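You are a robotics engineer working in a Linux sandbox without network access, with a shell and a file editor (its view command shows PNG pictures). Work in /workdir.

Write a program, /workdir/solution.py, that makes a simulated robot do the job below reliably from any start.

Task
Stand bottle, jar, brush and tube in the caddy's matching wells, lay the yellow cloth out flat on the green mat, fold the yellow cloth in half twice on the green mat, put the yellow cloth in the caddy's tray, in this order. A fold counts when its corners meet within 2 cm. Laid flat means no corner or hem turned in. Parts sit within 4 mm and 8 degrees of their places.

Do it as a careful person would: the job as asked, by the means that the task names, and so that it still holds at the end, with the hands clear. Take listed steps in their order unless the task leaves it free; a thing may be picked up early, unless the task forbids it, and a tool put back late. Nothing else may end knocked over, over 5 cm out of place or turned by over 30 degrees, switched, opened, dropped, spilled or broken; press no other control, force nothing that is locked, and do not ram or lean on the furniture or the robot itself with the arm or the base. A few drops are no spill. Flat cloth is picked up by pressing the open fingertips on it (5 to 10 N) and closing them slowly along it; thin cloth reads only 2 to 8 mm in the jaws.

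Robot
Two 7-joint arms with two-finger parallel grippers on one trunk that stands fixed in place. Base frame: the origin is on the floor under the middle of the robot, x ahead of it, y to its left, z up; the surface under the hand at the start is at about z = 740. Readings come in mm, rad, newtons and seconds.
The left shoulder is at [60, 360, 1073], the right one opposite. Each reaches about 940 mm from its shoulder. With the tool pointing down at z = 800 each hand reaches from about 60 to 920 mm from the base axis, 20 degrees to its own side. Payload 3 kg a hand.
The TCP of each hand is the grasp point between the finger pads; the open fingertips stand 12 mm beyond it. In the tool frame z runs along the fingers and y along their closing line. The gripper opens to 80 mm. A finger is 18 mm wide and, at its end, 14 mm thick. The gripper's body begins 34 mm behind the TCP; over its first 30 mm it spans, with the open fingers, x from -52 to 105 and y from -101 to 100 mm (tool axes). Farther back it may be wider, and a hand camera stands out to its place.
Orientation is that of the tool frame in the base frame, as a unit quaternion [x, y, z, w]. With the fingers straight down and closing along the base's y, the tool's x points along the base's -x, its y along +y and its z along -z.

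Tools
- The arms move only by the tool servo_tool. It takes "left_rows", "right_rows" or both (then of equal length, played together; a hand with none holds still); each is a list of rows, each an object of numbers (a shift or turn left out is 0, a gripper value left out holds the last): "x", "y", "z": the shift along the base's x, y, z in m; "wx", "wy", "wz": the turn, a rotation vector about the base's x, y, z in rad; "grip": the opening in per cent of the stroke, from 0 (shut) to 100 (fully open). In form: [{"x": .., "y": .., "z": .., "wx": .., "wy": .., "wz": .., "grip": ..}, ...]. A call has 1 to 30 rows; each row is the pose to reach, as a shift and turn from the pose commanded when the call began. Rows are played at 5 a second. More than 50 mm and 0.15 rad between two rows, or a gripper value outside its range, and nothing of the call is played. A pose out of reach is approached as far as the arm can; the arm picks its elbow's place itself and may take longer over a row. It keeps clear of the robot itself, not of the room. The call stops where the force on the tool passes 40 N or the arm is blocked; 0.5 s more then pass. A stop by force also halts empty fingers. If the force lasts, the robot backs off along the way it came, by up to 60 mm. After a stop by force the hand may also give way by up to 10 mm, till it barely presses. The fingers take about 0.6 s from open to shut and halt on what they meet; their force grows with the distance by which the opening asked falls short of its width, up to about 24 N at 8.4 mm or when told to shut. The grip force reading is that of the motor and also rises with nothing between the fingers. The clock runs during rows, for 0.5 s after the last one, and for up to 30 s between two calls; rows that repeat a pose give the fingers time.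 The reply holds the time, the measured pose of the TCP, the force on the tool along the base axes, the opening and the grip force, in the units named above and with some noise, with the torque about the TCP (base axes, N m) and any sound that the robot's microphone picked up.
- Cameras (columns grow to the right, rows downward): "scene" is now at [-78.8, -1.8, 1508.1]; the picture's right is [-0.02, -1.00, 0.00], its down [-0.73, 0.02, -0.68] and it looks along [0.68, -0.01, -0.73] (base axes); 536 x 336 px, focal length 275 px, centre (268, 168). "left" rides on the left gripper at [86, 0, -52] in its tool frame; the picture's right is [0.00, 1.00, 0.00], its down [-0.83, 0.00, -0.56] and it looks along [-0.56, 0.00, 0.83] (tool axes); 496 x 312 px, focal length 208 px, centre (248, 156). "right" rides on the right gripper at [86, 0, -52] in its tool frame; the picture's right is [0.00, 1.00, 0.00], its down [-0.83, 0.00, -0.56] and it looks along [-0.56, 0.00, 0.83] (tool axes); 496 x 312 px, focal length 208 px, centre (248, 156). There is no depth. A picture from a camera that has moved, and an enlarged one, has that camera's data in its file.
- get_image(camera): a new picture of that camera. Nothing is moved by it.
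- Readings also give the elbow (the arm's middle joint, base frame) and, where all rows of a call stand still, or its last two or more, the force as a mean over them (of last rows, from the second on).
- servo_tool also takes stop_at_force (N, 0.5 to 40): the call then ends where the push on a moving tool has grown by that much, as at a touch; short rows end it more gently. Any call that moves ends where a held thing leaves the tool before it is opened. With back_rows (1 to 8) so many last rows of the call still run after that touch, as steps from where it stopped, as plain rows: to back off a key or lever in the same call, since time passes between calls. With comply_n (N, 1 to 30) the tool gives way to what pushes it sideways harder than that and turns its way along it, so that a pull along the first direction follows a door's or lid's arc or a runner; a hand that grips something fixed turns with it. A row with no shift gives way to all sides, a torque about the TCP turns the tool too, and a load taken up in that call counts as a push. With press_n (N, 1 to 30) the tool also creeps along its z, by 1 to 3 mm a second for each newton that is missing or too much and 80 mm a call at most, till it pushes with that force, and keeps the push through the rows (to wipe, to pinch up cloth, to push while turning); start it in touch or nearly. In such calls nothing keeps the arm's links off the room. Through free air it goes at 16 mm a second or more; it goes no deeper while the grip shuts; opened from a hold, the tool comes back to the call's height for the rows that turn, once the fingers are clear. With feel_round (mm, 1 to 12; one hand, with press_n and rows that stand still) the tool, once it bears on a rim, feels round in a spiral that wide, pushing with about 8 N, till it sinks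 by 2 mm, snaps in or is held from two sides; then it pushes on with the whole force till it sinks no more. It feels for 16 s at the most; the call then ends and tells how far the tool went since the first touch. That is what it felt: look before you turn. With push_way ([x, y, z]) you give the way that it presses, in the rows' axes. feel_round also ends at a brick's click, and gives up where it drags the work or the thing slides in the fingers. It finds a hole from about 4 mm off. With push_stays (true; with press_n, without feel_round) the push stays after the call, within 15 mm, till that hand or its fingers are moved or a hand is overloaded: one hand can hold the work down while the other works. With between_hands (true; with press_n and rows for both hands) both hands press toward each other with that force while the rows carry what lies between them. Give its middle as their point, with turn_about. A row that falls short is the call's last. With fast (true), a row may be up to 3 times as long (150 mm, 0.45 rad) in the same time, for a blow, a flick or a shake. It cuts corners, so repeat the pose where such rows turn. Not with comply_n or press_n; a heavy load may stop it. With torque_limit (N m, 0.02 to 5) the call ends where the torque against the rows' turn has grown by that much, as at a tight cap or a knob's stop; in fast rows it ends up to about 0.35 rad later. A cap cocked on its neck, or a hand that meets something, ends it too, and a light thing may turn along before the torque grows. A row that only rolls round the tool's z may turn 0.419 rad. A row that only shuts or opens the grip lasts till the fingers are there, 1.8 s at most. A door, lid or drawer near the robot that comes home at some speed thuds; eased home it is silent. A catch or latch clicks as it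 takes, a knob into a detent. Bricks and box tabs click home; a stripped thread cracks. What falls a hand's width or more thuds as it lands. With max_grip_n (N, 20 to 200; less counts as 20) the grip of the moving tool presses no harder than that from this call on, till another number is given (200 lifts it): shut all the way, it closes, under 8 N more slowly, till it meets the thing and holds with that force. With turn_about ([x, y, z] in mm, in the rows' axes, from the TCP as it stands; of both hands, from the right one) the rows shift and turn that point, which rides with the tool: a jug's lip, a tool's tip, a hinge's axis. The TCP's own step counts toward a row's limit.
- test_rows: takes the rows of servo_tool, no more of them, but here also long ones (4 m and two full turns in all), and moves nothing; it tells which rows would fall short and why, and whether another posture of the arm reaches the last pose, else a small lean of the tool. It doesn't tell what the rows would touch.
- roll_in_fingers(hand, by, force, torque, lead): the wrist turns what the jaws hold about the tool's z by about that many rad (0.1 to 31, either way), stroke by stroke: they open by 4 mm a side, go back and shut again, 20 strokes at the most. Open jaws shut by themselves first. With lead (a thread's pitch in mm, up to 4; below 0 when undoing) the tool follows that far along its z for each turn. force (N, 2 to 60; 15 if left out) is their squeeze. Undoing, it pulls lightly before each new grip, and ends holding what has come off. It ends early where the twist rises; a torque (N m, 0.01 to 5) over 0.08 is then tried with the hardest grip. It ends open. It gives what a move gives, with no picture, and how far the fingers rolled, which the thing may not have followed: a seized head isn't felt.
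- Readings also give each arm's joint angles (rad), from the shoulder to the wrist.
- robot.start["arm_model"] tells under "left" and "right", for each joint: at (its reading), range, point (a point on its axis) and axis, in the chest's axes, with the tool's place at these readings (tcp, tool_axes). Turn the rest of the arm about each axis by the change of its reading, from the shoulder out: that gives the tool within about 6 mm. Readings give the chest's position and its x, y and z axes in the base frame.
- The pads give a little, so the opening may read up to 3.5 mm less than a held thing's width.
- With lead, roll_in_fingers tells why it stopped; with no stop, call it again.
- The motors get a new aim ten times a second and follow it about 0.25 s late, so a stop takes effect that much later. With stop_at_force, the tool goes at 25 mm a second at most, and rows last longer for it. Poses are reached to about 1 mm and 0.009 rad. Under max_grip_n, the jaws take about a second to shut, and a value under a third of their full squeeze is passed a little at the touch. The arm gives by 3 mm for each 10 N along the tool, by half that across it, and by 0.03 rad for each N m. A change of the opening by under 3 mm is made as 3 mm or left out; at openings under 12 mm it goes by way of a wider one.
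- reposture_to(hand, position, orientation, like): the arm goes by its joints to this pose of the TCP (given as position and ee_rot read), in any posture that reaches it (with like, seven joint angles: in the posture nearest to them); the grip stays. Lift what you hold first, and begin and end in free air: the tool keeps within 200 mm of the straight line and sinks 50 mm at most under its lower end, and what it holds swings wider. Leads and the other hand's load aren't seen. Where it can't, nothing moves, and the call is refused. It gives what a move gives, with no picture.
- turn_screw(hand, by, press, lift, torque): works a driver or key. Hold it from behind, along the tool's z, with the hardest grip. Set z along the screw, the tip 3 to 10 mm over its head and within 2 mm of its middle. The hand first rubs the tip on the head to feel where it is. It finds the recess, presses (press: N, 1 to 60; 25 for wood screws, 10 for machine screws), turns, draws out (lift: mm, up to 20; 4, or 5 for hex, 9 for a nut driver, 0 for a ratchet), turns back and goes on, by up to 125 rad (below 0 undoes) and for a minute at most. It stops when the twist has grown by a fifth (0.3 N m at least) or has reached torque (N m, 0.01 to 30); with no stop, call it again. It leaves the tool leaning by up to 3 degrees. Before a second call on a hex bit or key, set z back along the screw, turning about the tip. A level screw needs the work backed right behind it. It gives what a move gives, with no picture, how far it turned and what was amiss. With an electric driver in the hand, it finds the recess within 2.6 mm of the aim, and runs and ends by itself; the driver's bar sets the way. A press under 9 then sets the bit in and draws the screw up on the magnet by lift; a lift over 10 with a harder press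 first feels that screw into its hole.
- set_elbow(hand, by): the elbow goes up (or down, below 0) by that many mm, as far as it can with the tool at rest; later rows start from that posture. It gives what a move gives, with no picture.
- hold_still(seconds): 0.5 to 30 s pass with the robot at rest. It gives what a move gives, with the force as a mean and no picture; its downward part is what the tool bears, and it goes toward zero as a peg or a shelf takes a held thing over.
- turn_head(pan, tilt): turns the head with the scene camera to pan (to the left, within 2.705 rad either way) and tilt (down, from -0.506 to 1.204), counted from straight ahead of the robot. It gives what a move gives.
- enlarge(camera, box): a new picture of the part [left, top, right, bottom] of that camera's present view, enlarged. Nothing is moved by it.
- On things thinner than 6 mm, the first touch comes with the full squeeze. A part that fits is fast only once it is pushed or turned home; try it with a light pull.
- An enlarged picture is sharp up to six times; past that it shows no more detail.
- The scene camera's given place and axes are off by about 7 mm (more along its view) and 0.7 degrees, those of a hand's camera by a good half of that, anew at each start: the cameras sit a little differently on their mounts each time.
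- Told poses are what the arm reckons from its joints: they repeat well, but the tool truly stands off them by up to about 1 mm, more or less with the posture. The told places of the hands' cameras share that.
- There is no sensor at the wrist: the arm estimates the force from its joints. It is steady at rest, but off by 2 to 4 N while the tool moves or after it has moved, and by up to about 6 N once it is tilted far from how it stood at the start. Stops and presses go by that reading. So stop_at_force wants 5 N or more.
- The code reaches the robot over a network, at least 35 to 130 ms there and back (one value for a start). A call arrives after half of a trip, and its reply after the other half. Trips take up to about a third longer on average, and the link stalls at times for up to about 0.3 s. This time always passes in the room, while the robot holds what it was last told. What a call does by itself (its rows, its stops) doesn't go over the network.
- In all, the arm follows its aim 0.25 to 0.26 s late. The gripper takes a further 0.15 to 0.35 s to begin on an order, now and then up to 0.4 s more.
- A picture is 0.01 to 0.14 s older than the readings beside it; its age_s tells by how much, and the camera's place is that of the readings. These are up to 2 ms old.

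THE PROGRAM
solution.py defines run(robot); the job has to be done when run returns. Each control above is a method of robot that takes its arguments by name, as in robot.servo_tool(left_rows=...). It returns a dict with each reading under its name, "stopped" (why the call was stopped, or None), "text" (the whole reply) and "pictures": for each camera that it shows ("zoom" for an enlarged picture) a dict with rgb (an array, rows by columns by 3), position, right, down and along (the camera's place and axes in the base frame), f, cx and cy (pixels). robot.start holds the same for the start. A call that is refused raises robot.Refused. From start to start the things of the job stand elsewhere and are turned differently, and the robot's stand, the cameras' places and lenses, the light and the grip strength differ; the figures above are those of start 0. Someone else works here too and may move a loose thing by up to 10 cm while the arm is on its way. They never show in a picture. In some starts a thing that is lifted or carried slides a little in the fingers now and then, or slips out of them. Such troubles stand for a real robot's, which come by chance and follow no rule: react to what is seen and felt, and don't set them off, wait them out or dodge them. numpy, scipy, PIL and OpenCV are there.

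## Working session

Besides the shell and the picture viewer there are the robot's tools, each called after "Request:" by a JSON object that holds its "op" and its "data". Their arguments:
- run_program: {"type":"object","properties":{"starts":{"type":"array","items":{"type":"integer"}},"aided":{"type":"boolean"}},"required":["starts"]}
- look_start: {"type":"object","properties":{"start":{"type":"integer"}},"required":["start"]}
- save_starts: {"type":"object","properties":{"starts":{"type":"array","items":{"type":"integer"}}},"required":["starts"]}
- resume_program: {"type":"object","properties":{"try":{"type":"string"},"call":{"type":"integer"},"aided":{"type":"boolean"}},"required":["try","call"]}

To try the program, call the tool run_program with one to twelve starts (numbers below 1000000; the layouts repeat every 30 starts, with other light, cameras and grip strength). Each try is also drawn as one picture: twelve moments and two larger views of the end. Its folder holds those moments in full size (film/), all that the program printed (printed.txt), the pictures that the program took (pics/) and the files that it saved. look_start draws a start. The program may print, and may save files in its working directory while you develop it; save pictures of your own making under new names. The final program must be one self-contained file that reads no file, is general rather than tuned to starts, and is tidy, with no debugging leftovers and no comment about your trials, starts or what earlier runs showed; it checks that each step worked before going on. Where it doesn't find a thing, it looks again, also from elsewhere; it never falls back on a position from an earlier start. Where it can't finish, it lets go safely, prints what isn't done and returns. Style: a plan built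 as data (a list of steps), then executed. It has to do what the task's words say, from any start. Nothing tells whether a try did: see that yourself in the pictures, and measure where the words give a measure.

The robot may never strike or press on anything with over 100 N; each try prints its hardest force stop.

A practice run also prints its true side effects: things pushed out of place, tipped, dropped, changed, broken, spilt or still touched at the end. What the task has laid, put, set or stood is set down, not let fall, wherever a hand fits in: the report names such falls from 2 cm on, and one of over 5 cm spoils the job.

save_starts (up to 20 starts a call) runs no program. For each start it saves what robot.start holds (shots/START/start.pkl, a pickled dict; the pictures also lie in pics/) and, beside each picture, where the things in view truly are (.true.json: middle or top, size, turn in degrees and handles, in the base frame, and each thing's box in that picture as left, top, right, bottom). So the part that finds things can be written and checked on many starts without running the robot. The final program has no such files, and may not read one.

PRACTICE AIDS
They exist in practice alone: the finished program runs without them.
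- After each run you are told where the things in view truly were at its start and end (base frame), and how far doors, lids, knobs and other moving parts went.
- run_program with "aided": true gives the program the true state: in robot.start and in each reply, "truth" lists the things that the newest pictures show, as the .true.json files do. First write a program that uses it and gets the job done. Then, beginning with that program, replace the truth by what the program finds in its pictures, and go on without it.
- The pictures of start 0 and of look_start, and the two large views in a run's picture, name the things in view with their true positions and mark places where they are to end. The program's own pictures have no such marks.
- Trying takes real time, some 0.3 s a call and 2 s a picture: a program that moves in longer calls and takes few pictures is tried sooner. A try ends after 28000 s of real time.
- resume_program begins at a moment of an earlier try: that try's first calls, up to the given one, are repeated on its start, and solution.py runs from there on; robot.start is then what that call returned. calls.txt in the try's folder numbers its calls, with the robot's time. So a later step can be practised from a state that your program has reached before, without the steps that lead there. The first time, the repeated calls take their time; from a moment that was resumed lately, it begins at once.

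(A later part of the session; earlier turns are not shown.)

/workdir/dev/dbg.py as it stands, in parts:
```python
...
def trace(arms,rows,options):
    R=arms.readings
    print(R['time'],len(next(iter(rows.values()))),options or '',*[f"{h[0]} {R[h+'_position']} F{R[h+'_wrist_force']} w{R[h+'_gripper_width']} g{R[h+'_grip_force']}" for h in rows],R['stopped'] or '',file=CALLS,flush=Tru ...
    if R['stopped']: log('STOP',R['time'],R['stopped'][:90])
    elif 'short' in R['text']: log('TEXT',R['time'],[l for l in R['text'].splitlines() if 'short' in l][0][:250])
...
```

```bash
cd /workdir && cat src/60_fold.py src/90_run.py; cat dev/dbg.py dev/x_items.py dev/x_cloth.py dev/build.sh
```

```text
# ---------------------------------------------------------------- spreading, folding and putting away the cloth

# Ways of the hands across the mat, as (v, height).
FLICK = [(-70, 300), (5, 300), (80, 300), (60, 290), (20, 170), (-30, 125), (-70, 90), (-105, 55)]
UP_OVER_THE_EDGE = [(-225, 100), (-150, 55), (-45, 22)]
MOST_FLICKS = 5
BACK_INSET, BACK_OPENING = 40.0, 48.0


class Folding(Holding):
    """All edges are laid towards the mat's near side, with the left hand at the caddy's end."""

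    def __init__(self, bench):
        super().__init__(bench)
        self.cloth = None
        self.flicks = 0

    def lane(self, u):
        return Frame(self.bench.mat.at(u, 0), self.bench.mat.angle)

    def survey(self):
        mat = self.bench.mat
        self.bench.park(LEFT) if self.arms.span() > 320 else self.bench.park(*HANDS)
        self.bench.travel({RIGHT: pose(mat.at(-130, -150, 330), mat.angle + np.pi / 2)})
        self.arms.unwind(RIGHT)
        cloth = Silhouette(self.cameras.look(RIGHT), mat.origin, 600)
        margins = cloth.outline + 30 * (cloth.outline - cloth.middle) / np.linalg.norm(cloth.outline - cloth.middle, axis=1)[:, None]
        self.cloth = Silhouette(self.cameras.look(RIGHT, margins), cloth.middle, 300)
        true_cloth(mat, "survey"); shape(self)  #D
        return self.cloth

    def edge(self, outward):
        """The tips at both ends of the edge that faces that way, each for its hand."""
        return {hand: self.cloth.tip(outward + SIDEWAYS[hand] * across(outward)) for hand in HANDS}

    def is_whole(self, tips):
        """Whether the tips are the clean corners of a straight edge of full length."""
        edge = edge_between(tips)
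        try:
            corners = np.array([self.cloth.corner(-edge.v, SIDEWAYS[hand] * edge.u) for hand in HANDS])
        except Setback:
            return False
        line = np.linspace(*corners, 15)[2:-2]
        is_straight = self.cloth.covers(line + 24 * edge.v).all() and not self.cloth.covers(line - 26 * edge.v).any()
        log(" whole", apart(*corners), self.cloth.gaps(corners), is_straight)  #D
        return is_straight and -48 < apart(*corners) - SIDE < 25 and self.cloth.gaps(corners).max() < 11

    def take_hem(self):
        """Pinches up the hem at some way from a corner, if it can where the cloth lies single."""
        choices = self.cloth.hem_pinches() + self.cloth.inner_pinches()
        pinches = list(islice(filter(None, (self.fitted(RIGHT, pinch) for pinch in choices)), 5))
        for number, pinch in enumerate(pinches):
            for deeper in (0, 18):
                pinch = replace(pinch, point=pinch.point - deeper * pinch.outward)
                self.bench.travel({RIGHT: reaching(RIGHT, pinch.pose(80))}, {RIGHT: pinch.opening})
                if not self.pinch({RIGHT: pinch}):
                    if self.arms.width(RIGHT) < SINGLE_PLEAT or number >= min(3, len(pinches) - 1):
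                        return
                    self.release(RIGHT)
                    break
        raise Setback("the cloth could not be pinched up")

    def trail_lowest_corner(self):
        """Lets the cloth hang from the right hand and draws its lowest corner out on the mat."""
        start, top = self.arms.position(RIGHT), self.bench.mat.at(-270, 70, 420)
        self.held[RIGHT].lean = 0.0
        self.carry({RIGHT: [level(start, TABLE + 300), level(start, TABLE + 420)]})
        self.held[RIGHT].yaw = np.pi / 2
        self.carry({RIGHT: [top]})
        self.arms.rest(1.0)
        self.cameras.look("scene"); true_cloth(self.bench.mat, "hang")  #D
        self.carry({RIGHT: [top - way * LEFTWARD - drop * UP for way, drop in ((0, 60), (50, 110), (170, 205), (335, 290))]})
        return top - 100 * LEFTWARD

    def trail_next_corner(self):
        """Draws the cloth away from the robot between both hands, so that a corner next to the left one trails."""
        lane = Frame(self.bench.mat.at(-276, -136) + 170 * LEFTWARD, heading(-LEFTWARD))
        self.held[LEFT].yaw, self.held[LEFT].lean = -np.pi / 2, 0.0
        self.carry({hand: [self.arms.position(hand) + rise * UP, lane.at(u, 40, 300)]
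                    for hand, rise, u in ((LEFT, 150, 0), (RIGHT, 60, 250))})
        span = self.stretch(420) - 10
        self.cameras.look("scene"); true_cloth(self.bench.mat, "curtain")  #D
        self.carry({hand: [lane.at(u, v, height) for v, height in ((0, 260), (30, 200), (160, 140))]
                    for hand, u in ((LEFT, 0), (RIGHT, span))})
        self.held[LEFT].lean = 0.45
        self.carry({LEFT: [lane.at(0, 262, 48)], RIGHT: [lane.at(span, 262, 25)]})
        self.release(RIGHT)
        return lane.at(170, 90)

    def find_an_edge(self):
        """Ends with two neighbouring corners of the crumpled cloth in the hands."""
        self.take_hem()
        self.take_tip(LEFT, self.trail_lowest_corner(), LEFTWARD)
        self.take_tip(RIGHT, self.trail_next_corner(), -AHEAD)

    def hang(self, frame):
        """Lets the cloth hang taut between the hands, and gives their distance."""
        self.swing_round(frame)
        return self.stretch(280) - 6

    def trail_side(self):
        """Draws the held edge towards the caddy, so that the side at the right hand trails along the near side."""
        mat = self.bench.mat

        def station(u, turn, span):
            return Frame(mat.at(u, -138) - span / 2 * towards(mat.angle - turn), mat.angle - turn)

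        span = self.hang(station(80, 0.7, 230))
        self.arms.rest(1.0)
        self.cameras.look("scene"); true_cloth(self.bench.mat, "preside")  #D
        self.lead([(station(u, turn, span), height)
                   for u, turn, height in ((55, 0.75, 240), (-60, 1.1, 130), (-165, 1.5, 45), (-208, 1.62, 20))], span, 25)
        self.unpinch()
        self.flicks = 0

    def throw_flat(self, tips):
        """Takes an edge, swings the opposite one out and lets the cloth settle."""
        lane = self.lane(-125)
        self.flicks += 1
        self.take_edge(tips)
        span = self.hang(Frame(lane.at(0, -50), lane.angle))
        self.flick(abreast(lane, span, FLICK))
        self.carry(abreast(lane, span, [(-122, 20)]), step=20)
        self.unpinch()

    def lay_out(self):
        """Does what brings the cloth nearer to lying flat, from how it lies."""
        near, side = self.edge(-self.bench.mat.v), self.edge(-self.bench.mat.u)
        is_open = self.cloth.area > 0.4 * SIDE ** 2 and self.flicks < MOST_FLICKS
        if is_open and 0 < self.flicks < 3 and self.is_whole(side):
            log("ACT side")  #D
            return self.throw_flat(side)
        if is_open and self.flicks < 2 and self.is_whole(near):
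            log("ACT near")  #D
            return self.throw_flat(near)
        self.flicks += 1
        if is_open and self.cloth.area > 0.8 * SIDE ** 2:
            log("ACT turn")  #D
            self.take_edge(near)
        else:
            log("ACT spread")  #D
            self.find_an_edge()
        return self.trail_side()

    def corners(self, cloth):
        """The corners, from the near one at the caddy's end on, counterclockwise."""
        corners = cloth.quadrilateral()
        return np.roll(corners, -np.argmin(corners @ (self.bench.mat.u + self.bench.mat.v)), 0)

    def crease(self, grasp, quarter_turns):
        """The frame of a line that halves the cloth, and the pinches on its ends."""
        corners = np.roll(self.corners(self.cloth), quarter_turns, 0)
        ends = {LEFT: (corners[0] + corners[3]) / 2, RIGHT: (corners[1] + corners[2]) / 2}
        return edge_between(ends), {hand: grasp.pinch(hand, edge_between(ends), ends[hand]) for hand in HANDS}

    def fold(self, grasp, quarter_turns):
        """Lifts the crease, so that the halves hang back to back, and draws them up over the table's edge together."""
        lane = self.lane(-155)
        crease, pinches = self.crease(grasp, quarter_turns)

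        def aim(hand, pinch, attempt):
            cloth = self.look(hand, pinch.point, 200)
            corners = [cloth.corner(sign * crease.v, SIDEWAYS[hand] * crease.u) for sign in (-1, 1)]
            return replace(grasp.pinch(hand, crease, np.mean(corners, 0)), opening=grasp.opening + 4 * attempt)

        self.flicks = MOST_FLICKS
        self.take(pinches, 160, aim)
        span = self.arms.span()
        self.carry({hand: [level(self.arms.position(hand), TABLE + 175)] for hand in HANDS}, step=20)
        self.cameras.look("scene"); true_cloth(self.bench.mat, "lifted")  #D
        self.lead(arc(self.held_edge(), Frame(lane.at(0, UP_OVER_THE_EDGE[0][0]), lane.angle), 175), span, 25, grasp)
        self.cameras.look("scene"); true_cloth(self.bench.mat, "preedge")  #D
        self.carry(abreast(lane, span, UP_OVER_THE_EDGE), step=20)
        self.cameras.look("scene"); true_cloth(self.bench.mat, "drawn")  #D
        self.wipe_off(lane.v)

    def take_back(self):
        """Pinches up the packet just behind its last crease."""
        def behind_crease(cloth, attempt=0):
            _, _, right, left = self.corners(cloth)
            crease = Frame((left + right) / 2, heading(right - left))
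            return Pinch(crease.at(0, -BACK_INSET - 2 * attempt), crease.v, BACK_OPENING + 4 * attempt, crease.angle)

        def aim(hand, pinch, attempt):
            self.arms.shift([hand], -45 * towards(pinch.yaw))
            return behind_crease(self.look(hand, pinch.point, 200), attempt)

        self.take({RIGHT: behind_crease(self.cloth)}, 170, aim)

    def put_away(self):
        """Takes the packet by its back, turns it on the mat and draws it over the rim into the tray."""
        self.bench.survey_caddy()
        self.bench.park(LEFT)
        self.take_back()
        tray, held, start = self.bench.caddy, self.held[RIGHT], self.arms.position(RIGHT)
        turn = arc(Frame(start - 45 * held.outward, held.yaw), Frame(tray.at(240, -8), tray.angle + np.pi / 2), 28)
        self.arms.move({RIGHT: [reaching(RIGHT, pose(frame.at(0, 45, height), frame.angle)) for frame, height in turn]},
                       step=15, gently=True)
        self.cameras.look("scene"); true_cloth(self.bench.mat, "turned")  #D
        held.yaw, held.lean, held.outward = turn[-1][0].angle, 0.0, -tray.u
        self.carry({RIGHT: [tray.at(u, -8, height) for u, height in ((185, 34), (150, 62), (30, 62), (-28, 34))]}, step=15)
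        self.cameras.look("scene"); true_cloth(self.bench.mat, "drawn")  #D
        self.unpinch()

    def expect(self, length, width, slack):
        """Looks whether the cloth lies on the mat as a rectangle of that size, and gives its corners."""
        corners = self.survey().quadrilateral()
        sides = np.sort(np.linalg.norm(corners - np.roll(corners, 1, 0), axis=1))
        if np.abs(sides - [width, width, length, length]).max() > slack:
            raise Setback(f"the sides of the cloth measure {', '.join(f'{side:.0f}' for side in sides)} mm")
        if self.cloth.strays(corners) > slack - 2:
            raise Setback("a hem of the cloth is out of line")
        if (np.abs(self.bench.mat.local(corners)) > self.bench.mat_half + 5).any():
            raise Setback("the cloth does not lie wholly on the mat")
        return corners

    def check_flat(self):
        corners = self.expect(SIDE, SIDE, 20)
        tips = np.array([self.cloth.tip(corner - self.cloth.middle) for corner in corners])
        gaps = self.cloth.gaps(corners)
        log(" sharp", self.cloth.sharpness(tips) * 100)  #D
        if ((gaps > 16) | ((gaps > 9) & (self.cloth.sharpness(tips) < 0.66))).any():
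            raise Setback("a corner of the cloth is turned in")
        self.fitted_together(self.crease(LONG_CREASE, 0)[1])

    def check_half(self):
        self.expect(SIDE, SIDE / 2, 24)
        self.fitted_together(self.crease(SHORT_CREASE, 1)[1])

    def check_quarter(self):
        self.expect(SIDE / 2, SIDE / 2, 28)

    def check_put_away(self):
        tray = self.bench.caddy
        self.bench.park(*HANDS)
        self.bench.travel({LEFT: pose(tray.at(0, -70, 240), tray.angle + np.pi / 2)})
        self.cloth = Silhouette(self.cameras.look(LEFT), tray.origin, 300, height=FLOOR + 4)
        true_cloth(tray, "intray"); shape(self)  #D
        if np.abs(tray.local(self.cloth.outline)).max() > TRAY_HALF:
            raise Setback("the cloth does not lie within the tray")


# ---------------------------------------------------------------- the plan

TIME_LIMIT = 3000.0


@dataclass
class Step:
    """Both act and check raise a Setback where something is amiss."""
    name: str
    act: Callable
    check: Callable
    tries: int
    builds_on_last: bool = False


def make_plan(bench, stowing, folding):
    return [
        Step("find the mat, the caddy and the items", bench.look_round, bench.survey_caddy, 4),
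        *[Step(f"stand the {item.name} in its well", partial(stowing.stand, item), partial(stowing.check, item),
               tries=12, builds_on_last=item is not ITEMS[0]) for item in ITEMS],
        Step("find the cloth", bench.survey_mat, folding.survey, 3),
        Step("lay the cloth out flat on the mat", folding.lay_out, folding.check_flat, 40),
        Step("fold the cloth in half", partial(folding.fold, LONG_CREASE, 0), folding.check_half, 10, builds_on_last=True),
        Step("fold the cloth in half again", partial(folding.fold, SHORT_CREASE, 1), folding.check_quarter, 8, builds_on_last=True),
        Step("put the cloth in the tray", folding.put_away, folding.check_put_away, 6, builds_on_last=True),
    ]


def succeeds(robot, name, *actions):
    try:
        for action in actions:
            action()
    except (Setback, robot.Refused) as trouble:
        setback(name, trouble)  #D
        return False
    return True


def execute(robot, plan, arms, recover):
    """Works through the plan. After a setback it goes back to the last step whose result is still there."""
    index = 0
    while index < len(plan) and plan[index].tries > 0 and arms.readings["time"] < TIME_LIMIT:
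        step = plan[index]
        step.tries -= 1
        if succeeds(robot, step.name, step.act):
            if succeeds(robot, step.name, step.check):
                done(step.name, arms)  #D
                index += 1
                continue
        else:
            succeeds(robot, "let go", recover)
            if not step.builds_on_last and succeeds(robot, step.name, step.check):
                index += 1
                continue
        while plan[index].builds_on_last and not succeeds(robot, plan[index - 1].name, plan[index - 1].check):
            index -= 1
    return plan[index:]


def run(robot):
    robot = prepare(robot)  #D
    bench = Bench(robot)
    stowing, folding = Stowing(bench), Folding(bench)
    plan = make_plan(bench, stowing, folding)
    plan = trimmed(plan, bench, folding)  #D
    left_over = execute(robot, plan, bench.arms, folding.let_go)
    succeeds(robot, "let go", folding.let_go)
    print("Not done: " + "; ".join(step.name for step in left_over) if left_over else "All is done.")
import pickle, os, sys
LOG=open('log.txt','w'); SHOTS=[]; DBG={'truth':None,'n':0}
def log(*a): print(*[np.round(x,1).tolist() if isinstance(x,np.ndarray) else round(float(x),2) if isinstance(x,(float,np.floating)) else x for x in a],file=LOG,flush=True)
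CALLS=open('trace.txt','w')
def trace(arms,rows,options):
    R=arms.readings
    print(R['time'],len(next(iter(rows.values()))),options or '',*[f"{h[0]} {R[h+'_position']} F{R[h+'_wrist_force']} w{R[h+'_gripper_width']} g{R[h+'_grip_force']}" for h in rows],R['stopped'] or '',file=CALLS,flush=True)
    if R['stopped']: log('STOP',R['time'],R['stopped'][:90])
    elif 'short' in R['text']: log('TEXT',R['time'],[l for l in R['text'].splitlines() if 'short' in l][0][:250])
def keep(arms,camera,view):
    DBG['n']+=1; os.makedirs('views',exist_ok=True)
    pickle.dump(dict(rgb=view.rgb.astype(np.uint8),hidden=view.hidden>0,position=view.position,right=view.axes[0],down=view.axes[1],along=view.axes[2],f=view.focal,cx=view.centre[0],cy=view.centre[1],white=view.white,cam=camera,truth=DBG['truth'],
        state={k:v for k,v in arms.readings.items() if k not in('pictures','text','arm_model')}),open('views/%03d.pkl'%DBG['n'],'wb'))
class Spy:
    def __init__(s,r): s._r=r; s.start=r.start; s.Refused=r.Refused; DBG['truth']=r.start.get('truth')
    def __getattr__(s,k):
        f=getattr(s._r,k)
        def g(**a):
            rep=f(**a)
            if k in('get_image','enlarge'): DBG['truth']=rep.get('truth')
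            return rep
        return g
def true(name):
    t=_true(name)
    return t if t is None or 'cloth' in name or 'tray' in name else {k:t[k] for k in('centre','tilt','yaw')}
def _true(name):
    for t in DBG['truth'] or []:
        if name in t['name']: return t
def true_cloth(mat,tag=''):
    t=true('yellow cloth')
    if t: c=np.array(t['own_corners']); log('  TRUE',tag,'#%d'%DBG['n'],np.c_[mat.local(c),c[:,2]-740].round().astype(int).tolist(),t['lies_open'],t['top_z']-740); return c
def save(name,im): cv2.imwrite(name+'.png',np.clip(im,0,255).astype(np.uint8)[...,::-1] if im.ndim==3 else np.clip(im,0,255).astype(np.uint8))
import traceback
def meet(tc):
    d=np.linalg.norm(tc[:,None]-tc[None],axis=2); return np.sort([d[i,j] for i in range(4) for j in range(i)]).round()
def shape(f):
    m=f.bench.mat; t=true('yellow cloth'); tc=np.array(t['own_corners']) if t else None
    try: c=f.cloth.quadrilateral()
    except Setback: log(' shape none',round(f.cloth.area/100)); return
    c=np.roll(c,-np.argmin(c@(m.u+m.v)),0)
    off=np.linalg.norm(c[:,None,:2]-tc[None,:,:2],axis=2).min(1) if t else np.zeros(0)
    log(' shape',m.local(c).round(),'sides',np.linalg.norm(c-np.roll(c,-1,0),axis=1).round(),'stray',round(f.cloth.strays(c)),'gaps',f.cloth.gaps(c).round(),'trueoff',off.round(),'meet',meet(tc) if t else [],'area',round(f.cloth.area/100))
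def setback(name,e):
    log('SETBACK',DBG['bench'].arms.readings['time'],name[:22],':',str(e)[:70],[fr.name for fr in traceback.extract_tb(sys.exc_info()[2])][1:4])
def done(name,arms): log('DONE',arms.readings['time'],name)
def prepare(robot):
    DBG['sid']=start_id(robot); globals().update(VARIANT(DBG['sid'])); log('VARIANT',DBG['sid'],VARIANT(DBG['sid'])); return Spy(robot)
def trimmed(plan,bench,folding):
    DBG['bench']=bench
    return [s for s in plan if (ITEMS_TOO or 'stand' not in s.name) and (CLOTH_TOO or 'cloth' not in s.name)]
def swing_test(f,samples):
    if not SWING or DBG.get('swung'): return
    DBG['swung']=1; f.arms.follow({h:p[:3] for h,p in samples.items()},fast=True); log('SWING t0',f.arms.readings['time'])
    for k in range(10):
        r=f.arms.robot.get_image(camera='scene'); t=true('yellow cloth')
        if t: c=np.array(t['own_corners']); c=c[np.argsort(c[:,2])[:2]]; log('SWING',r.get('time'),f.bench.mat.local(c)[:,1].round(),(c[:,2]-740).round())
    f.arms.move({h:p[0] for h,p in samples.items()},step=15,gently=True); f.arms.rest(3.0)
SWING=False; ITEMS_TOO=True; CLOTH_TOO=True
def VARIANT(s): return {}
CLOTH_TOO=False; TIME_LIMIT=700; DROP=0.0
_follow=Arms.follow
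def follow(s,samples,opening=None,may_stop=False,**o):
    names=[sys._getframe(k).f_code.co_name for k in (1,2,3)]; rng=DBG.setdefault('rng',np.random.default_rng(DBG['sid']+SEED))
    if names[1:]==['_carry','_stow']:
        item=sys._getframe(3).f_locals['item']
        if item not in DBG.setdefault('tried',set()):
            DBG['tried'].add(item)
            if rng.random()<DROP:
                P=samples[LEFT]; hi=[k for k,p in enumerate(P) if p[2]>P[-1][2]-4 and apart(p,P[-1])>4]; k=int(rng.choice(hi)); log('TESTDROP',item.name,round(apart(P[k],P[-1])))
                s.play({LEFT:[s._row(P[0],p,STROKE if j>=k-1 else None) for j,p in enumerate(list(P[1:k+1])+[P[k]]*3)][:30]}); raise Setback('test drop')
    return _follow(s,samples,opening,may_stop,**o)
Arms.follow=follow; SEED=0
ITEMS_TOO=False; TIME_LIMIT=380
def VARIANT(s):
    return {'CREASE_OPENING':[50.,40.,60.][s%3]}
#!/bin/bash
# dev/build.sh [extra.py]: dev build (with logging);  dev/build.sh final : clean build
cd /workdir
if [ "$1" = final ]; then cat src/*.py | grep -v '#D$' > solution.py
else cat src/*.py dev/dbg.py dev/ids.py "$@" > solution.py; fi
python -m py_compile solution.py
```

```bash
cd /workdir && cat dev/si.py dev/off.py dev/sets.py dev/vv.py tmp/cm.py; ls runs | tail -15
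```

```text
# dev/si.py RUN [starts]: items summary
import sys,re,glob,ast,numpy as np
run=sys.argv[1]
dirs=[f'/workdir/runs/{run}_start{s}' for s in sys.argv[2:]] or sorted(glob.glob(f'/workdir/runs/{run}_*'),key=lambda d:int(re.findall(r'start(\d+)',d)[0]))
SC={}
for d in dirs:
    o=[]
    for l in open(d+'/log.txt'):
        w=l.split()
        if l.startswith(' found'):
            m=re.match(r" found (\w+) (\[.*?\]) (\S+) (\S+) (\S+) up (\[.*?\]) (\S+) (.*)",l); t=ast.literal_eval(m[8]); up=float(m[7])>.88; sc=float(m[5])*max(1,float(m[7]))
            if t:
                c=np.array(ast.literal_eval(m[2])); f=np.array(ast.literal_eval(m[6])); e=np.linalg.norm((f-t['centre'])[:2]) if up else np.linalg.norm(c-t['centre']); tl=0 if up else int(m[3])
                if t['tilt']<4: SC.setdefault(m[1],[]).append((sc,float(m[7]),e,f[2]-744 if f[2]<755 else 0))
                if e>7 or abs(tl-t['tilt'])>11 or sc<.2: o.append(f"?{m[1]}(e{e:.0f} t{tl}/{t['tilt']} s{sc:.2f} up{m[7]})")
                last=globals().setdefault('LAST',{}); last[m[1]]=t['tilt']
        elif l.startswith(' down'): o.append(w[1]+'%+.0f'%float(w[4][:-1]))
        elif l.startswith('TESTDROP'): o.append(f'DROP {w[1]}@{w[2]}')
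        elif l.startswith('ACT raise'): o.append(f"raise {w[2]} t{LAST.get(w[2])}->{w[-1]}")
        elif l.startswith('ACT roll'): o.append(f"ROLL {w[2]}")
        elif l.startswith('STOP') and '40 N' in l: o.append('**40N@'+w[1])
        elif l.startswith('SETBACK') and 'test drop' not in l and 'does not stand in' not in l and 'cloth' not in l: o.append('<'+w[1]+' '+l.split(' : ')[1].strip().replace("'",'')[:95]+'>')
        elif l.startswith('DONE') and 'tube' in l: o.append('DONE '+w[1])
    print(d.split('_',1)[1],*o)
for k,v in SC.items(): print(k,len(v),'score,up,err,z min',np.min(v,0).round(2).tolist(),'max',np.max(v,0).round(2).tolist())
# offline helpers: from off import *
import glob,pickle,os,sys
_src=''.join(open(f).read() for f in sorted(glob.glob('/workdir/src/*.py')))
exec(_src)
np.set_printoptions(precision=1,suppress=True,linewidth=170)
def log(*a): pass
def load(f,white=None):
    p=pickle.load(open(f,'rb')); v=View(p,0,p.get('white',white)); v.hidden=p['hidden'].astype(np.float32); v.truth=p['truth']; v.state=p['state']; v.cam=p['cam']; return v
def true(v,name):
    for t in v.truth or []:
        if name in t['name']: return t
def save(name,im): cv2.imwrite('/workdir/tmp/'+name+'.png',np.clip(im,0,255).astype(np.uint8)[...,::-1] if im.ndim==3 else np.clip(im,0,255).astype(np.uint8))
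def tile(ims,cols,name='s',w=None):
    ims=[np.dstack([i]*3) if i.ndim==2 else i for i in ims]
    if w: ims=[cv2.resize(np.float32(i),(w,int(w*i.shape[0]/i.shape[1])),interpolation=cv2.INTER_AREA if w<i.shape[1] else cv2.INTER_CUBIC) for i in ims]
    H=max(i.shape[0] for i in ims); W=max(i.shape[1] for i in ims); out=np.zeros((H*-(-len(ims)//cols),W*cols,3))
    for k,i in enumerate(ims): out[k//cols*H:k//cols*H+i.shape[0],k%cols*W:k%cols*W+i.shape[1]]=i
    save(name,out)
import sys,re; sys.path.insert(0,'/workdir/dev')
from off import *
def sets(run='026'):
    out=[]
    for d in sorted(glob.glob(f'/workdir/runs/{run}_*'),key=lambda d:int(re.findall(r'start(\d+)',d)[0])):
        ns=[int(n) for n in re.findall(r'^VIEW (?:start|dropped) (\d+)',open(d+'/log.txt').read(),re.M)]; groups=[]
        for n in ns:
            if groups and n==groups[-1][-1]+1: groups[-1].append(n)
            else: groups.append([n])
        for g in groups:
            vs=[load(d+'/views/%03d.pkl'%n) for n in g]; T={}
            for v in vs:
                for t in v.truth or []: T[t['name']]=t
            out.append((d.split('start')[1]+'#%d'%g[0],vs,lambda name,T=T:next((t for k,t in T.items() if name in k and 'centre' in t),None)))
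    return out
# dev/vv.py RUN cols width start:n,n ...  raw views (with true item centres)
import sys; sys.path.insert(0,'/workdir/dev')
from off import *
run,cols,w=sys.argv[1],int(sys.argv[2]),int(sys.argv[3]); ims=[]
for a in sys.argv[4:]:
    s,ns=a.split(':')
    for n in ns.split(','):
        v=load(glob.glob(f'/workdir/runs/{run}_start{s}')[0]+'/views/%03d.pkl'%int(n)); k=w/v.rgb.shape[1]
        im=np.ascontiguousarray(np.clip(cv2.resize(v.rgb,None,fx=k,fy=k,interpolation=cv2.INTER_CUBIC)*1.1,0,255).astype(np.uint8))
        cv2.putText(im,f"{s} #{n}",(4,16),0,.55,(255,0,255),2); ims.append(im)
tile(ims,cols)
import sys; sys.path.insert(0,'/workdir/dev')
from off import *
import re
for d in sorted(glob.glob(f'/workdir/runs/{sys.argv[1]}_*'),key=lambda d:int(re.findall(r'start(\d+)',d)[0])):
    print('==',d); last={}
    for f in sorted(glob.glob(d+'/views/*.pkl')):
        p=pickle.load(open(f,'rb')); o=[]
        for t in p['truth'] or []:
            if 'centre' not in t: continue
            c=np.array(t['centre']); k=t['name']; s=(c,t.get('tilt',0),t.get('yaw'))
            if k in last and (np.linalg.norm(c-last[k][0])>3): o.append(f"{k.split()[-1]} {(c-last[k][0]).astype(int).tolist()} t{s[1]}"+(f" yaw {last[k][2]}->{s[2]}" if 'cadd' in k else ''))
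            last[k]=s
        if o: print('  ',f[-7:-4],p['state']['time'],'; '.join(o))
print(list(last))
026_start24
026_start3
026_start6
026_start7
026_start8
027_start1
027_start11
027_start14
027_start17
027_start19
027_start2
027_start4
027_start5
027_start6
027_start8
```

```bash
cd /workdir && python tmp/cm.py 027 2>&1 | grep -A8 -E "start(6|11|14)$" | cut -c1-220; for s in 11 14; do grep -n -E " way| down|grip|STOP|attitude" runs/027_start$s/log.txt | head -20; done
```

```text
== /workdir/runs/027_start6
   011 53.8 jar [-20, -88, 0] t0; brush [-28, -98, 0] t0; tube [-30, -82, 0] t0; caddy [-32, -87, 0] t0 yaw -45.0->-38.0
   016 93.2 jar [66, 196, 0] t0
   025 165.8 jar [105, 110, -4] t0
   033 219.8 jar [-104, -110, 4] t0
   053 338.4 brush [195, 100, 0] t0
   058 375.4 tube [94, 47, 0] t0
== /workdir/runs/027_start8
   011 57.9 bottle [46, 89, 0] t0
--
== /workdir/runs/027_start11
   011 47.3 bottle [48, 88, 0] t0
   016 83.8 jar [88, 186, 0] t0
   021 132.3 bottle [25, 20, 0] t0; jar [28, 22, 0] t0; brush [-14, 9, 0] t0; tube [32, 22, 0] t0; caddy [31, 20, 0] t0 yaw -45.0->-43.0
== /workdir/runs/027_start14
   011 49.3 bottle [47, 88, 0] t0
   021 121.7 jar [89, 186, 0] t0
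   026 170.7 bottle [27, 22, 0] t0; jar [29, 24, 0] t0; brush [-10, 9, 0] t0; tube [33, 23, 0] t0; caddy [32, 21, 0] t0 yaw -45.0->-43.0
   031 212.2 brush [247, 93, 0] t0
   048 296.7 tube [98, 39, 0] t0
== /workdir/runs/027_start17
   011 56.2 bottle [46, 86, 0] t0
   016 94.2 jar [87, 186, 0] t0
12:attitude bottle True 9.0 [0.0, -0.0, -0.8]
15: grip 35.1 34.9
16: way 10.0 [-69.1, 97.5] [6.0, 15.8, 30.0, 30.0, 30.0, 30.0, 30.0, 30.0]
17:STOP 41.2 stopped in row 8 (left hand): the force on the tool changed by as much as was asked; the c
18: down bottle [0.3, -0.3, 0.0] [1.3, -0.6, 2.6]
25:attitude jar True 6.5 [-0.3, 0.0, -0.0]
28: grip 43.5 34.6
29: way 34.0 [-0.0, 45.0] [30.0, 30.0, 30.0, 30.0, 30.0, 30.0, 30.0, 30.0]
30:STOP 78.5 stopped in row 8 (left hand): the force on the tool changed by as much as was asked; the c
31: down jar [0.4, -0.3, -0.1] [0.6, -0.7, 0.3]
38:attitude brush True 4.47 [-0.4, 0.2, -0.5]
41:STOP 107.8 stopped in row 14 (left hand): the force on the tool changed by as much as was asked; the 
42: grip 26.1 34.8
43: way 34.0 [-4.1, 44.9] [30.0, 30.0, 30.0, 30.0, 30.0, 30.0, 30.0, 30.0]
44:STOP 114.7 stopped in row 2 (left hand): the force on the tool changed by as much as was asked; the c
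45: down brush [0.2, -0.1, 27.9] [-0.2, 0.3, 0.6]
46: way 10.0 [-4.0, 44.9] [12.0, 12.0, 12.0, 6.0, 6.0, 6.0, 6.0, 6.0]
47:STOP 119.8 stopped in row 4 (left hand): the force on the tool changed by as much as was asked; the c
12:attitude bottle True 9.0 [0.0, -0.0, -0.8]
15: grip 35.3 26.5
16: way 10.0 [-69.6, 97.2] [6.0, 15.8, 30.0, 30.0, 30.0, 30.0, 30.0, 30.0]
17:STOP 43.1 stopped in row 8 (left hand): the force on the tool changed by as much as was asked; the c
18: down bottle [0.2, -0.1, 0.5] [-0.4, -0.4, 0.2]
25:attitude jar True 6.11 [-0.3, 0.0, -0.0]
28: grip 43.7 25.7
29: way 34.0 [-30.0, 75.0] [30.0, 30.0, 30.0, 30.0, 30.0, 30.0, 30.0, 30.0]
30:STOP 77.3 stopped in row 5 (left hand): the held thing left the tool; the commanded pose is now the 
37:attitude jar True 6.01 [-0.3, 0.0, -0.0]
40: grip 43.7 26.2
41: way 34.0 [-30.0, 75.0] [30.0, 30.0, 30.0, 30.0, 30.0, 30.0, 30.0, 30.0]
42:STOP 116.3 stopped in row 8 (left hand): the force on the tool changed by as much as was asked; the c
43: down jar [0.3, 0.2, -0.1] [-2.7, 0.6, 0.7]
50:attitude brush True 4.47 [-0.4, 0.2, -0.5]
53: grip 26.2 25.7
54: way 34.0 [0.0, 75.0] [30.0, 30.0, 30.0, 30.0, 30.0, 30.0, 30.0, 30.0]
55:STOP 151.5 stopped in row 2 (left hand): the force on the tool changed by as much as was asked; the c
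56: down brush [-0.6, 0.1, 27.6] [-3.1, -0.3, 0.2]
57: way 10.0 [-5.1, 44.6] [12.0, 12.0, 12.0, 6.0, 6.0, 6.0, 6.0, 6.0]
```

```bash
cd /workdir && ls runs/027_start11 runs/027_start11/film; awk '$1>100 && $1<125' runs/027_start11/trace.txt | cut -c1-200; sed -n 32,48p runs/027_start11/log.txt | cut -c1-250; grep -n "attitude brush" runs/027_*/log.txt; python dev/vv.py 027 3 496 11:16,19,20,21,22,23
```

```text
runs/027_start11:
calls.txt
film
film.png
log.txt
pics
printed.txt
solution.py
trace.txt
views

runs/027_start11/film:
00_0s.png
01_20s.png
02_47s.png
03_70s.png
04_100s.png
05_128s.png
06_173s.png
07_219s.png
08_278s.png
09_327s.png
10_412s.png
11_491s.png
100.4 13  l [612.2, 151.1, 869.9] F[1.5, -1.6, 1.9] w79.5 g0.1 
102.3 6  l [404.9, 73.5, 870.2] F[1.5, 0.7, 1.0] w79.5 g0.1 
104.2 6  l [406.0, 74.1, 855.4] F[0.7, 1.0, 1.0] w42.6 g0.0 
107.8 14 {'stop_at_force': 8} l [406.7, 74.1, 789.8] F[-1.2, 1.7, -1.1] w42.6 g0.1 stopped in row 14 (left hand): the force on the tool changed by as much as was asked; the commanded pose now lies on 
109.7 2  l [406.8, 74.0, 789.9] F[-1.3, 2.1, 1.5] w26.1 g34.8 
113.7 17  l [612.1, 151.3, 817.4] F[0.4, 0.6, 0.6] w20.1 g35.2 
114.7 8 {'stop_at_force': 6} l [612.1, 150.8, 815.9] F[-0.2, 0.3, 0.6] w20.1 g35.7 stopped in row 2 (left hand): the force on the tool changed by as much as was asked; the commanded pose now lies on t
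118.5 16  l [406.7, 75.5, 821.5] F[1.6, 2.2, 0.8] w19.5 g34.6 
119.8 17 {'stop_at_force': 6} l [406.7, 75.3, 814.8] F[1.2, 1.0, 1.7] w19.2 g35.3 stopped in row 4 (left hand): the force on the tool changed by as much as was asked; the commanded pose now lies on th
122.2 4  l [406.7, 75.2, 814.8] F[1.2, 1.1, 2.1] w34.2 g0.0 
123.3 3  l [406.1, 75.5, 870.5] F[1.1, 1.5, 0.3] w34.2 g0.0 
caddy -0.24 0.24 5.5 0.62
 found bottle [524.6, 239.8, 787.1] 1 -6 0.54 up [524.7, 240.0, 742.9] 0.99 {'centre': [525.0, 240.0, 788.0], 'tilt': 0, 'yaw': -45.0}
 found jar [574.9, 195.3, 764.4] 23 -158 0.23 up [569.6, 193.1, 745.0] 0.89 {'centre': [569.0, 193.0, 765.0], 'tilt': 0, 'yaw': -45.0}
 found brush [405.2, 72.8, 785.0] 0 163 0.7 up [405.2, 73.0, 746.0] 1.0 {'centre': [407.0, 74.0, 783.0], 'tilt': 0, 'yaw': -45.0}
 found tube [547.9, 80.4, 779.2] 2 80 0.35 up [548.0, 80.4, 744.8] 0.99 {'centre': [548.0, 81.0, 778.0], 'tilt': 0, 'yaw': -45.0}
DONE 89.6 stand the jar in its well
attitude brush True 4.47 [-0.4, 0.2, -0.5]
well brush [-0.2, -0.4, 0.0] 0.7 0.83
 stands brush [406.4, 74.6, 783.0] 0.67 {'centre': [407.0, 74.0, 783.0], 'tilt': 0, 'yaw': -45.0}
STOP 107.8 stopped in row 14 (left hand): the force on the tool changed by as much as was asked; the 
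 grip 26.1 34.8
 way 34.0 [-4.1, 44.9] [30.0, 30.0, 30.0, 30.0, 30.0, 30.0, 30.0, 30.0]
STOP 114.7 stopped in row 2 (left hand): the force on the tool changed by as much as was asked; the c
 down brush [0.2, -0.1, 27.9] [-0.2, 0.3, 0.6]
 way 10.0 [-4.0, 44.9] [12.0, 12.0, 12.0, 6.0, 6.0, 6.0, 6.0, 6.0]
STOP 119.8 stopped in row 4 (left hand): the force on the tool changed by as much as was asked; the c
SETBACK 123.3 stand the brush in its : the brush met the rim of its well ['stand', '_stow']
runs/027_start1/log.txt:41:attitude brush True 4.47 [-0.4, 0.2, -0.5]
runs/027_start11/log.txt:38:attitude brush True 4.47 [-0.4, 0.2, -0.5]
runs/027_start14/log.txt:50:attitude brush True 4.47 [-0.4, 0.2, -0.5]
runs/027_start14/log.txt:68:attitude brush True 4.47 [-0.4, 0.2, -0.5]
runs/027_start17/log.txt:77:attitude brush True 4.47 [-0.4, 0.2, -0.5]
runs/027_start19/log.txt:41:attitude brush True 4.47 [-0.4, 0.2, -0.5]
runs/027_start2/log.txt:49:attitude brush True 4.47 [-0.4, 0.2, -0.5]
runs/027_start4/log.txt:41:attitude brush True 4.47 [-0.4, 0.2, -0.5]
runs/027_start6/log.txt:109:attitude brush True 4.47 [-0.4, 0.2, -0.4]
runs/027_start8/log.txt:42:attitude brush True 4.65 [-0.3, 0.3, -0.8]
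```

View /workdir/tmp/s.png

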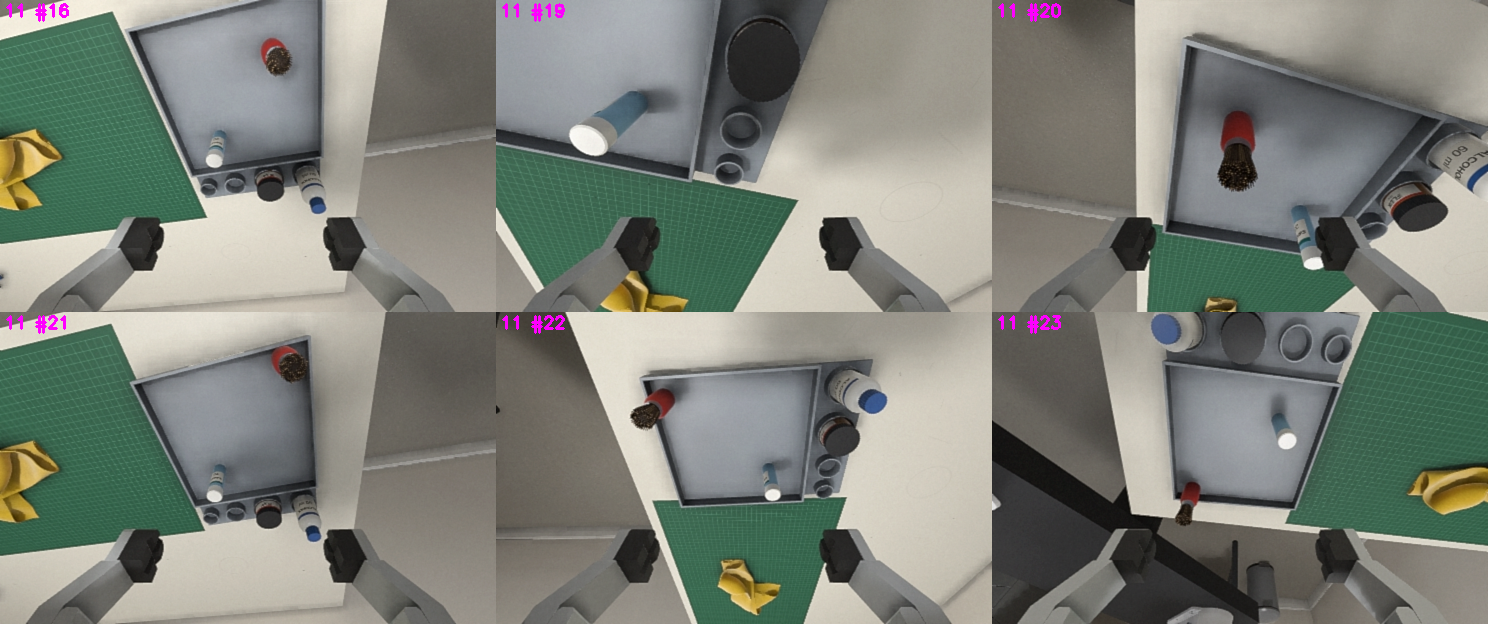

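```bash
cd /workdir && cat > tmp/w.py <<'E'
import glob,re,sys
for d in sorted(glob.glob(f'/workdir/runs/{sys.argv[1]}_*'),key=lambda d:int(re.findall(r'start(\d+)',d)[0])):
    o=[];cur=[]
    for l in open(d+'/trace.txt'):
        m=re.search(r" l \[(.*?)\] F\S+ \S+ \S+ w(\S+) g(\S+)",l)
        if not m: continue
        w,g=float(m[2]),float(m[3])
        if g>5 or (cur and 'left the tool' in l): cur.append(f"{w}"+('!' if 'left the tool' in l else ''))
        elif cur: o.append('/'.join(cur)); cur=[]
    print(d.split('_',1)[1],*o)
E
python tmp/w.py 027; cat runs/027_start6/printed.txt | tail -5; sed -n 8,22p runs/027_start6/log.txt | cut -c1-200;  awk '$1>25 && $1<56' runs/027_start6/trace.txt | cut -c1-150
```

```text
start1 35.2/35.2/35.2 43.6/43.6/43.6 26.4/26.0/26.0 21.2/21.2/21.2
start2 35.1/35.1/35.1 43.2/43.2/43.2 26.1/25.8/25.8 20.9/20.9/20.9
start4 35.3/35.3/35.3 43.7/43.5/43.5 26.2/26.2/26.2 21.0/21.0/21.0
start5 35.2/35.2/35.2 43.7/43.7/43.7
start6 35.2/35.2/20.0/20.0/20.0 43.6/43.6/43.6 43.6/43.6/43.6/43.6/43.6 43.6/43.6/43.6 43.2/25.2!/0.0 26.4/26.4/26.4 20.8/20.8/20.8
start8 35.0/35.0/35.0 43.4/43.4/43.4 26.4/26.4/26.4 20.7/20.7/20.7
start11 35.1/35.1/35.1 43.5/43.5/43.5 26.1/20.1/20.1/19.5/19.2
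start14 35.3/35.3/35.3 43.7/4.2!/0.0 43.7/43.7/43.7 26.2/19.3/19.1/18.7/18.5 26.7/26.7/26.7 21.0/21.0/21.0
start17 35.3/35.3/35.3 43.8/43.8/43.8 43.4/43.4/43.4/43.4 43.8/43.8/43.8 26.2/26.2/26.2 21.0/21.0/21.0
start19 35.0/35.0/35.0 43.6/43.6/43.6 26.1/26.1/26.1 20.8/20.8/20.8
All is done.
 found jar [446.8, 39.1, 764.1] 8 86 0.5 up [446.6, 40.4, 742.8] 0.9 {'centre': [445.0, 42.0, 765.0], 'tilt': 0, 'yaw': -45.0}
 found brush [371.1, 108.2, 783.7] 2 37 0.71 up [370.7, 108.0, 743.8] 0.99 {'centre': [371.0, 110.0, 783.0], 'tilt': 0, 'yaw': -45.0}
 found tube [514.0, 116.5, 778.3] 1 81 0.4 up [513.7, 116.7, 743.8] 0.98 {'centre': [513.0, 117.0, 778.0], 'tilt': 0, 'yaw': -45.0}
DONE 19.7 find the mat, the caddy and the items
attitude bottle True 9.0 [0.0, -0.0, -0.8]
well bottle [0.5, 0.2, 0.0] 0.92 1.0
 stands bottle [442.4, 187.2, 788.0] 0.49 {'centre': [442.0, 187.0, 788.0], 'tilt': 0, 'yaw': -45.0}
 grip 35.2 25.5
 way 10.0 [-68.3, 97.5] [6.0, 15.8, 30.0, 30.0, 30.0, 30.0, 30.0, 30.0]
STOP 40.9 stopped in row 4 (left hand): the force on the tool changed by as much as was asked; the c
 down bottle [0.8, -0.7, 25.9] [0.7, 1.0, 5.8]
 way 10.0 [-67.7, 97.6] [12.0, 12.0, 12.0, 12.0, 12.0, 12.0, 6.0, 6.0]
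STOP 44.6 stopped in row 3 (left hand): the force on the tool changed by as much as was asked; the c
SETBACK 47.5 stand the bottle in it : the bottle met the rim of its well ['stand', '_stow']
 unwound left 53.8 [-0.9, -1.1, 1.4, 2.4, 1.1, 1.3, 0.5]
30.3 12  l [488.2, 275.0, 870.7] F[0.6, 1.3, -0.8] w80.0 g0.0 
31.7 4  l [440.9, 187.6, 870.4] F[0.1, 1.9, 0.4] w80.0 g0.0 
33.0 3  l [442.8, 187.7, 854.7] F[0.9, 1.5, 0.5] w51.2 g0.2 
35.8 11 {'stop_at_force': 8} l [442.5, 187.1, 803.1] F[-0.6, 1.3, 1.5] w51.2 g0.0 
37.1 2  l [442.6, 187.2, 803.1] F[-0.7, 1.3, 1.6] w35.2 g25.5 
39.7 10  l [488.7, 274.8, 833.0] F[0.9, 0.5, 0.4] w35.2 g25.0 
40.9 9 {'stop_at_force': 6} l [489.7, 274.5, 828.9] F[0.7, 1.0, 5.8] w20.0 g25.0 stopped in row 4 (left hand): the force on the tool changed by as muc
43.5 10  l [441.6, 188.2, 833.2] F[0.9, 2.2, -0.3] w20.0 g25.3 
44.6 20 {'stop_at_force': 6} l [441.3, 187.6, 829.2] F[0.8, 1.7, 1.4] w20.0 g24.7 stopped in row 3 (left hand): the force on the tool changed by as mu
46.6 4  l [441.3, 187.6, 829.2] F[0.8, 1.3, 0.7] w34.8 g0.0 
47.5 2  l [441.6, 187.3, 869.9] F[0.3, 0.4, -1.1] w34.8 g0.0 
49.5 7  l [449.3, 400.1, 1050.3] F[0.2, 0.1, -1.4] w80.0 g0.1 
51.6 8  l [429.2, 109.9, 979.7] F[0.4, 1.9, -0.5] w80.0 g0.0 
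```

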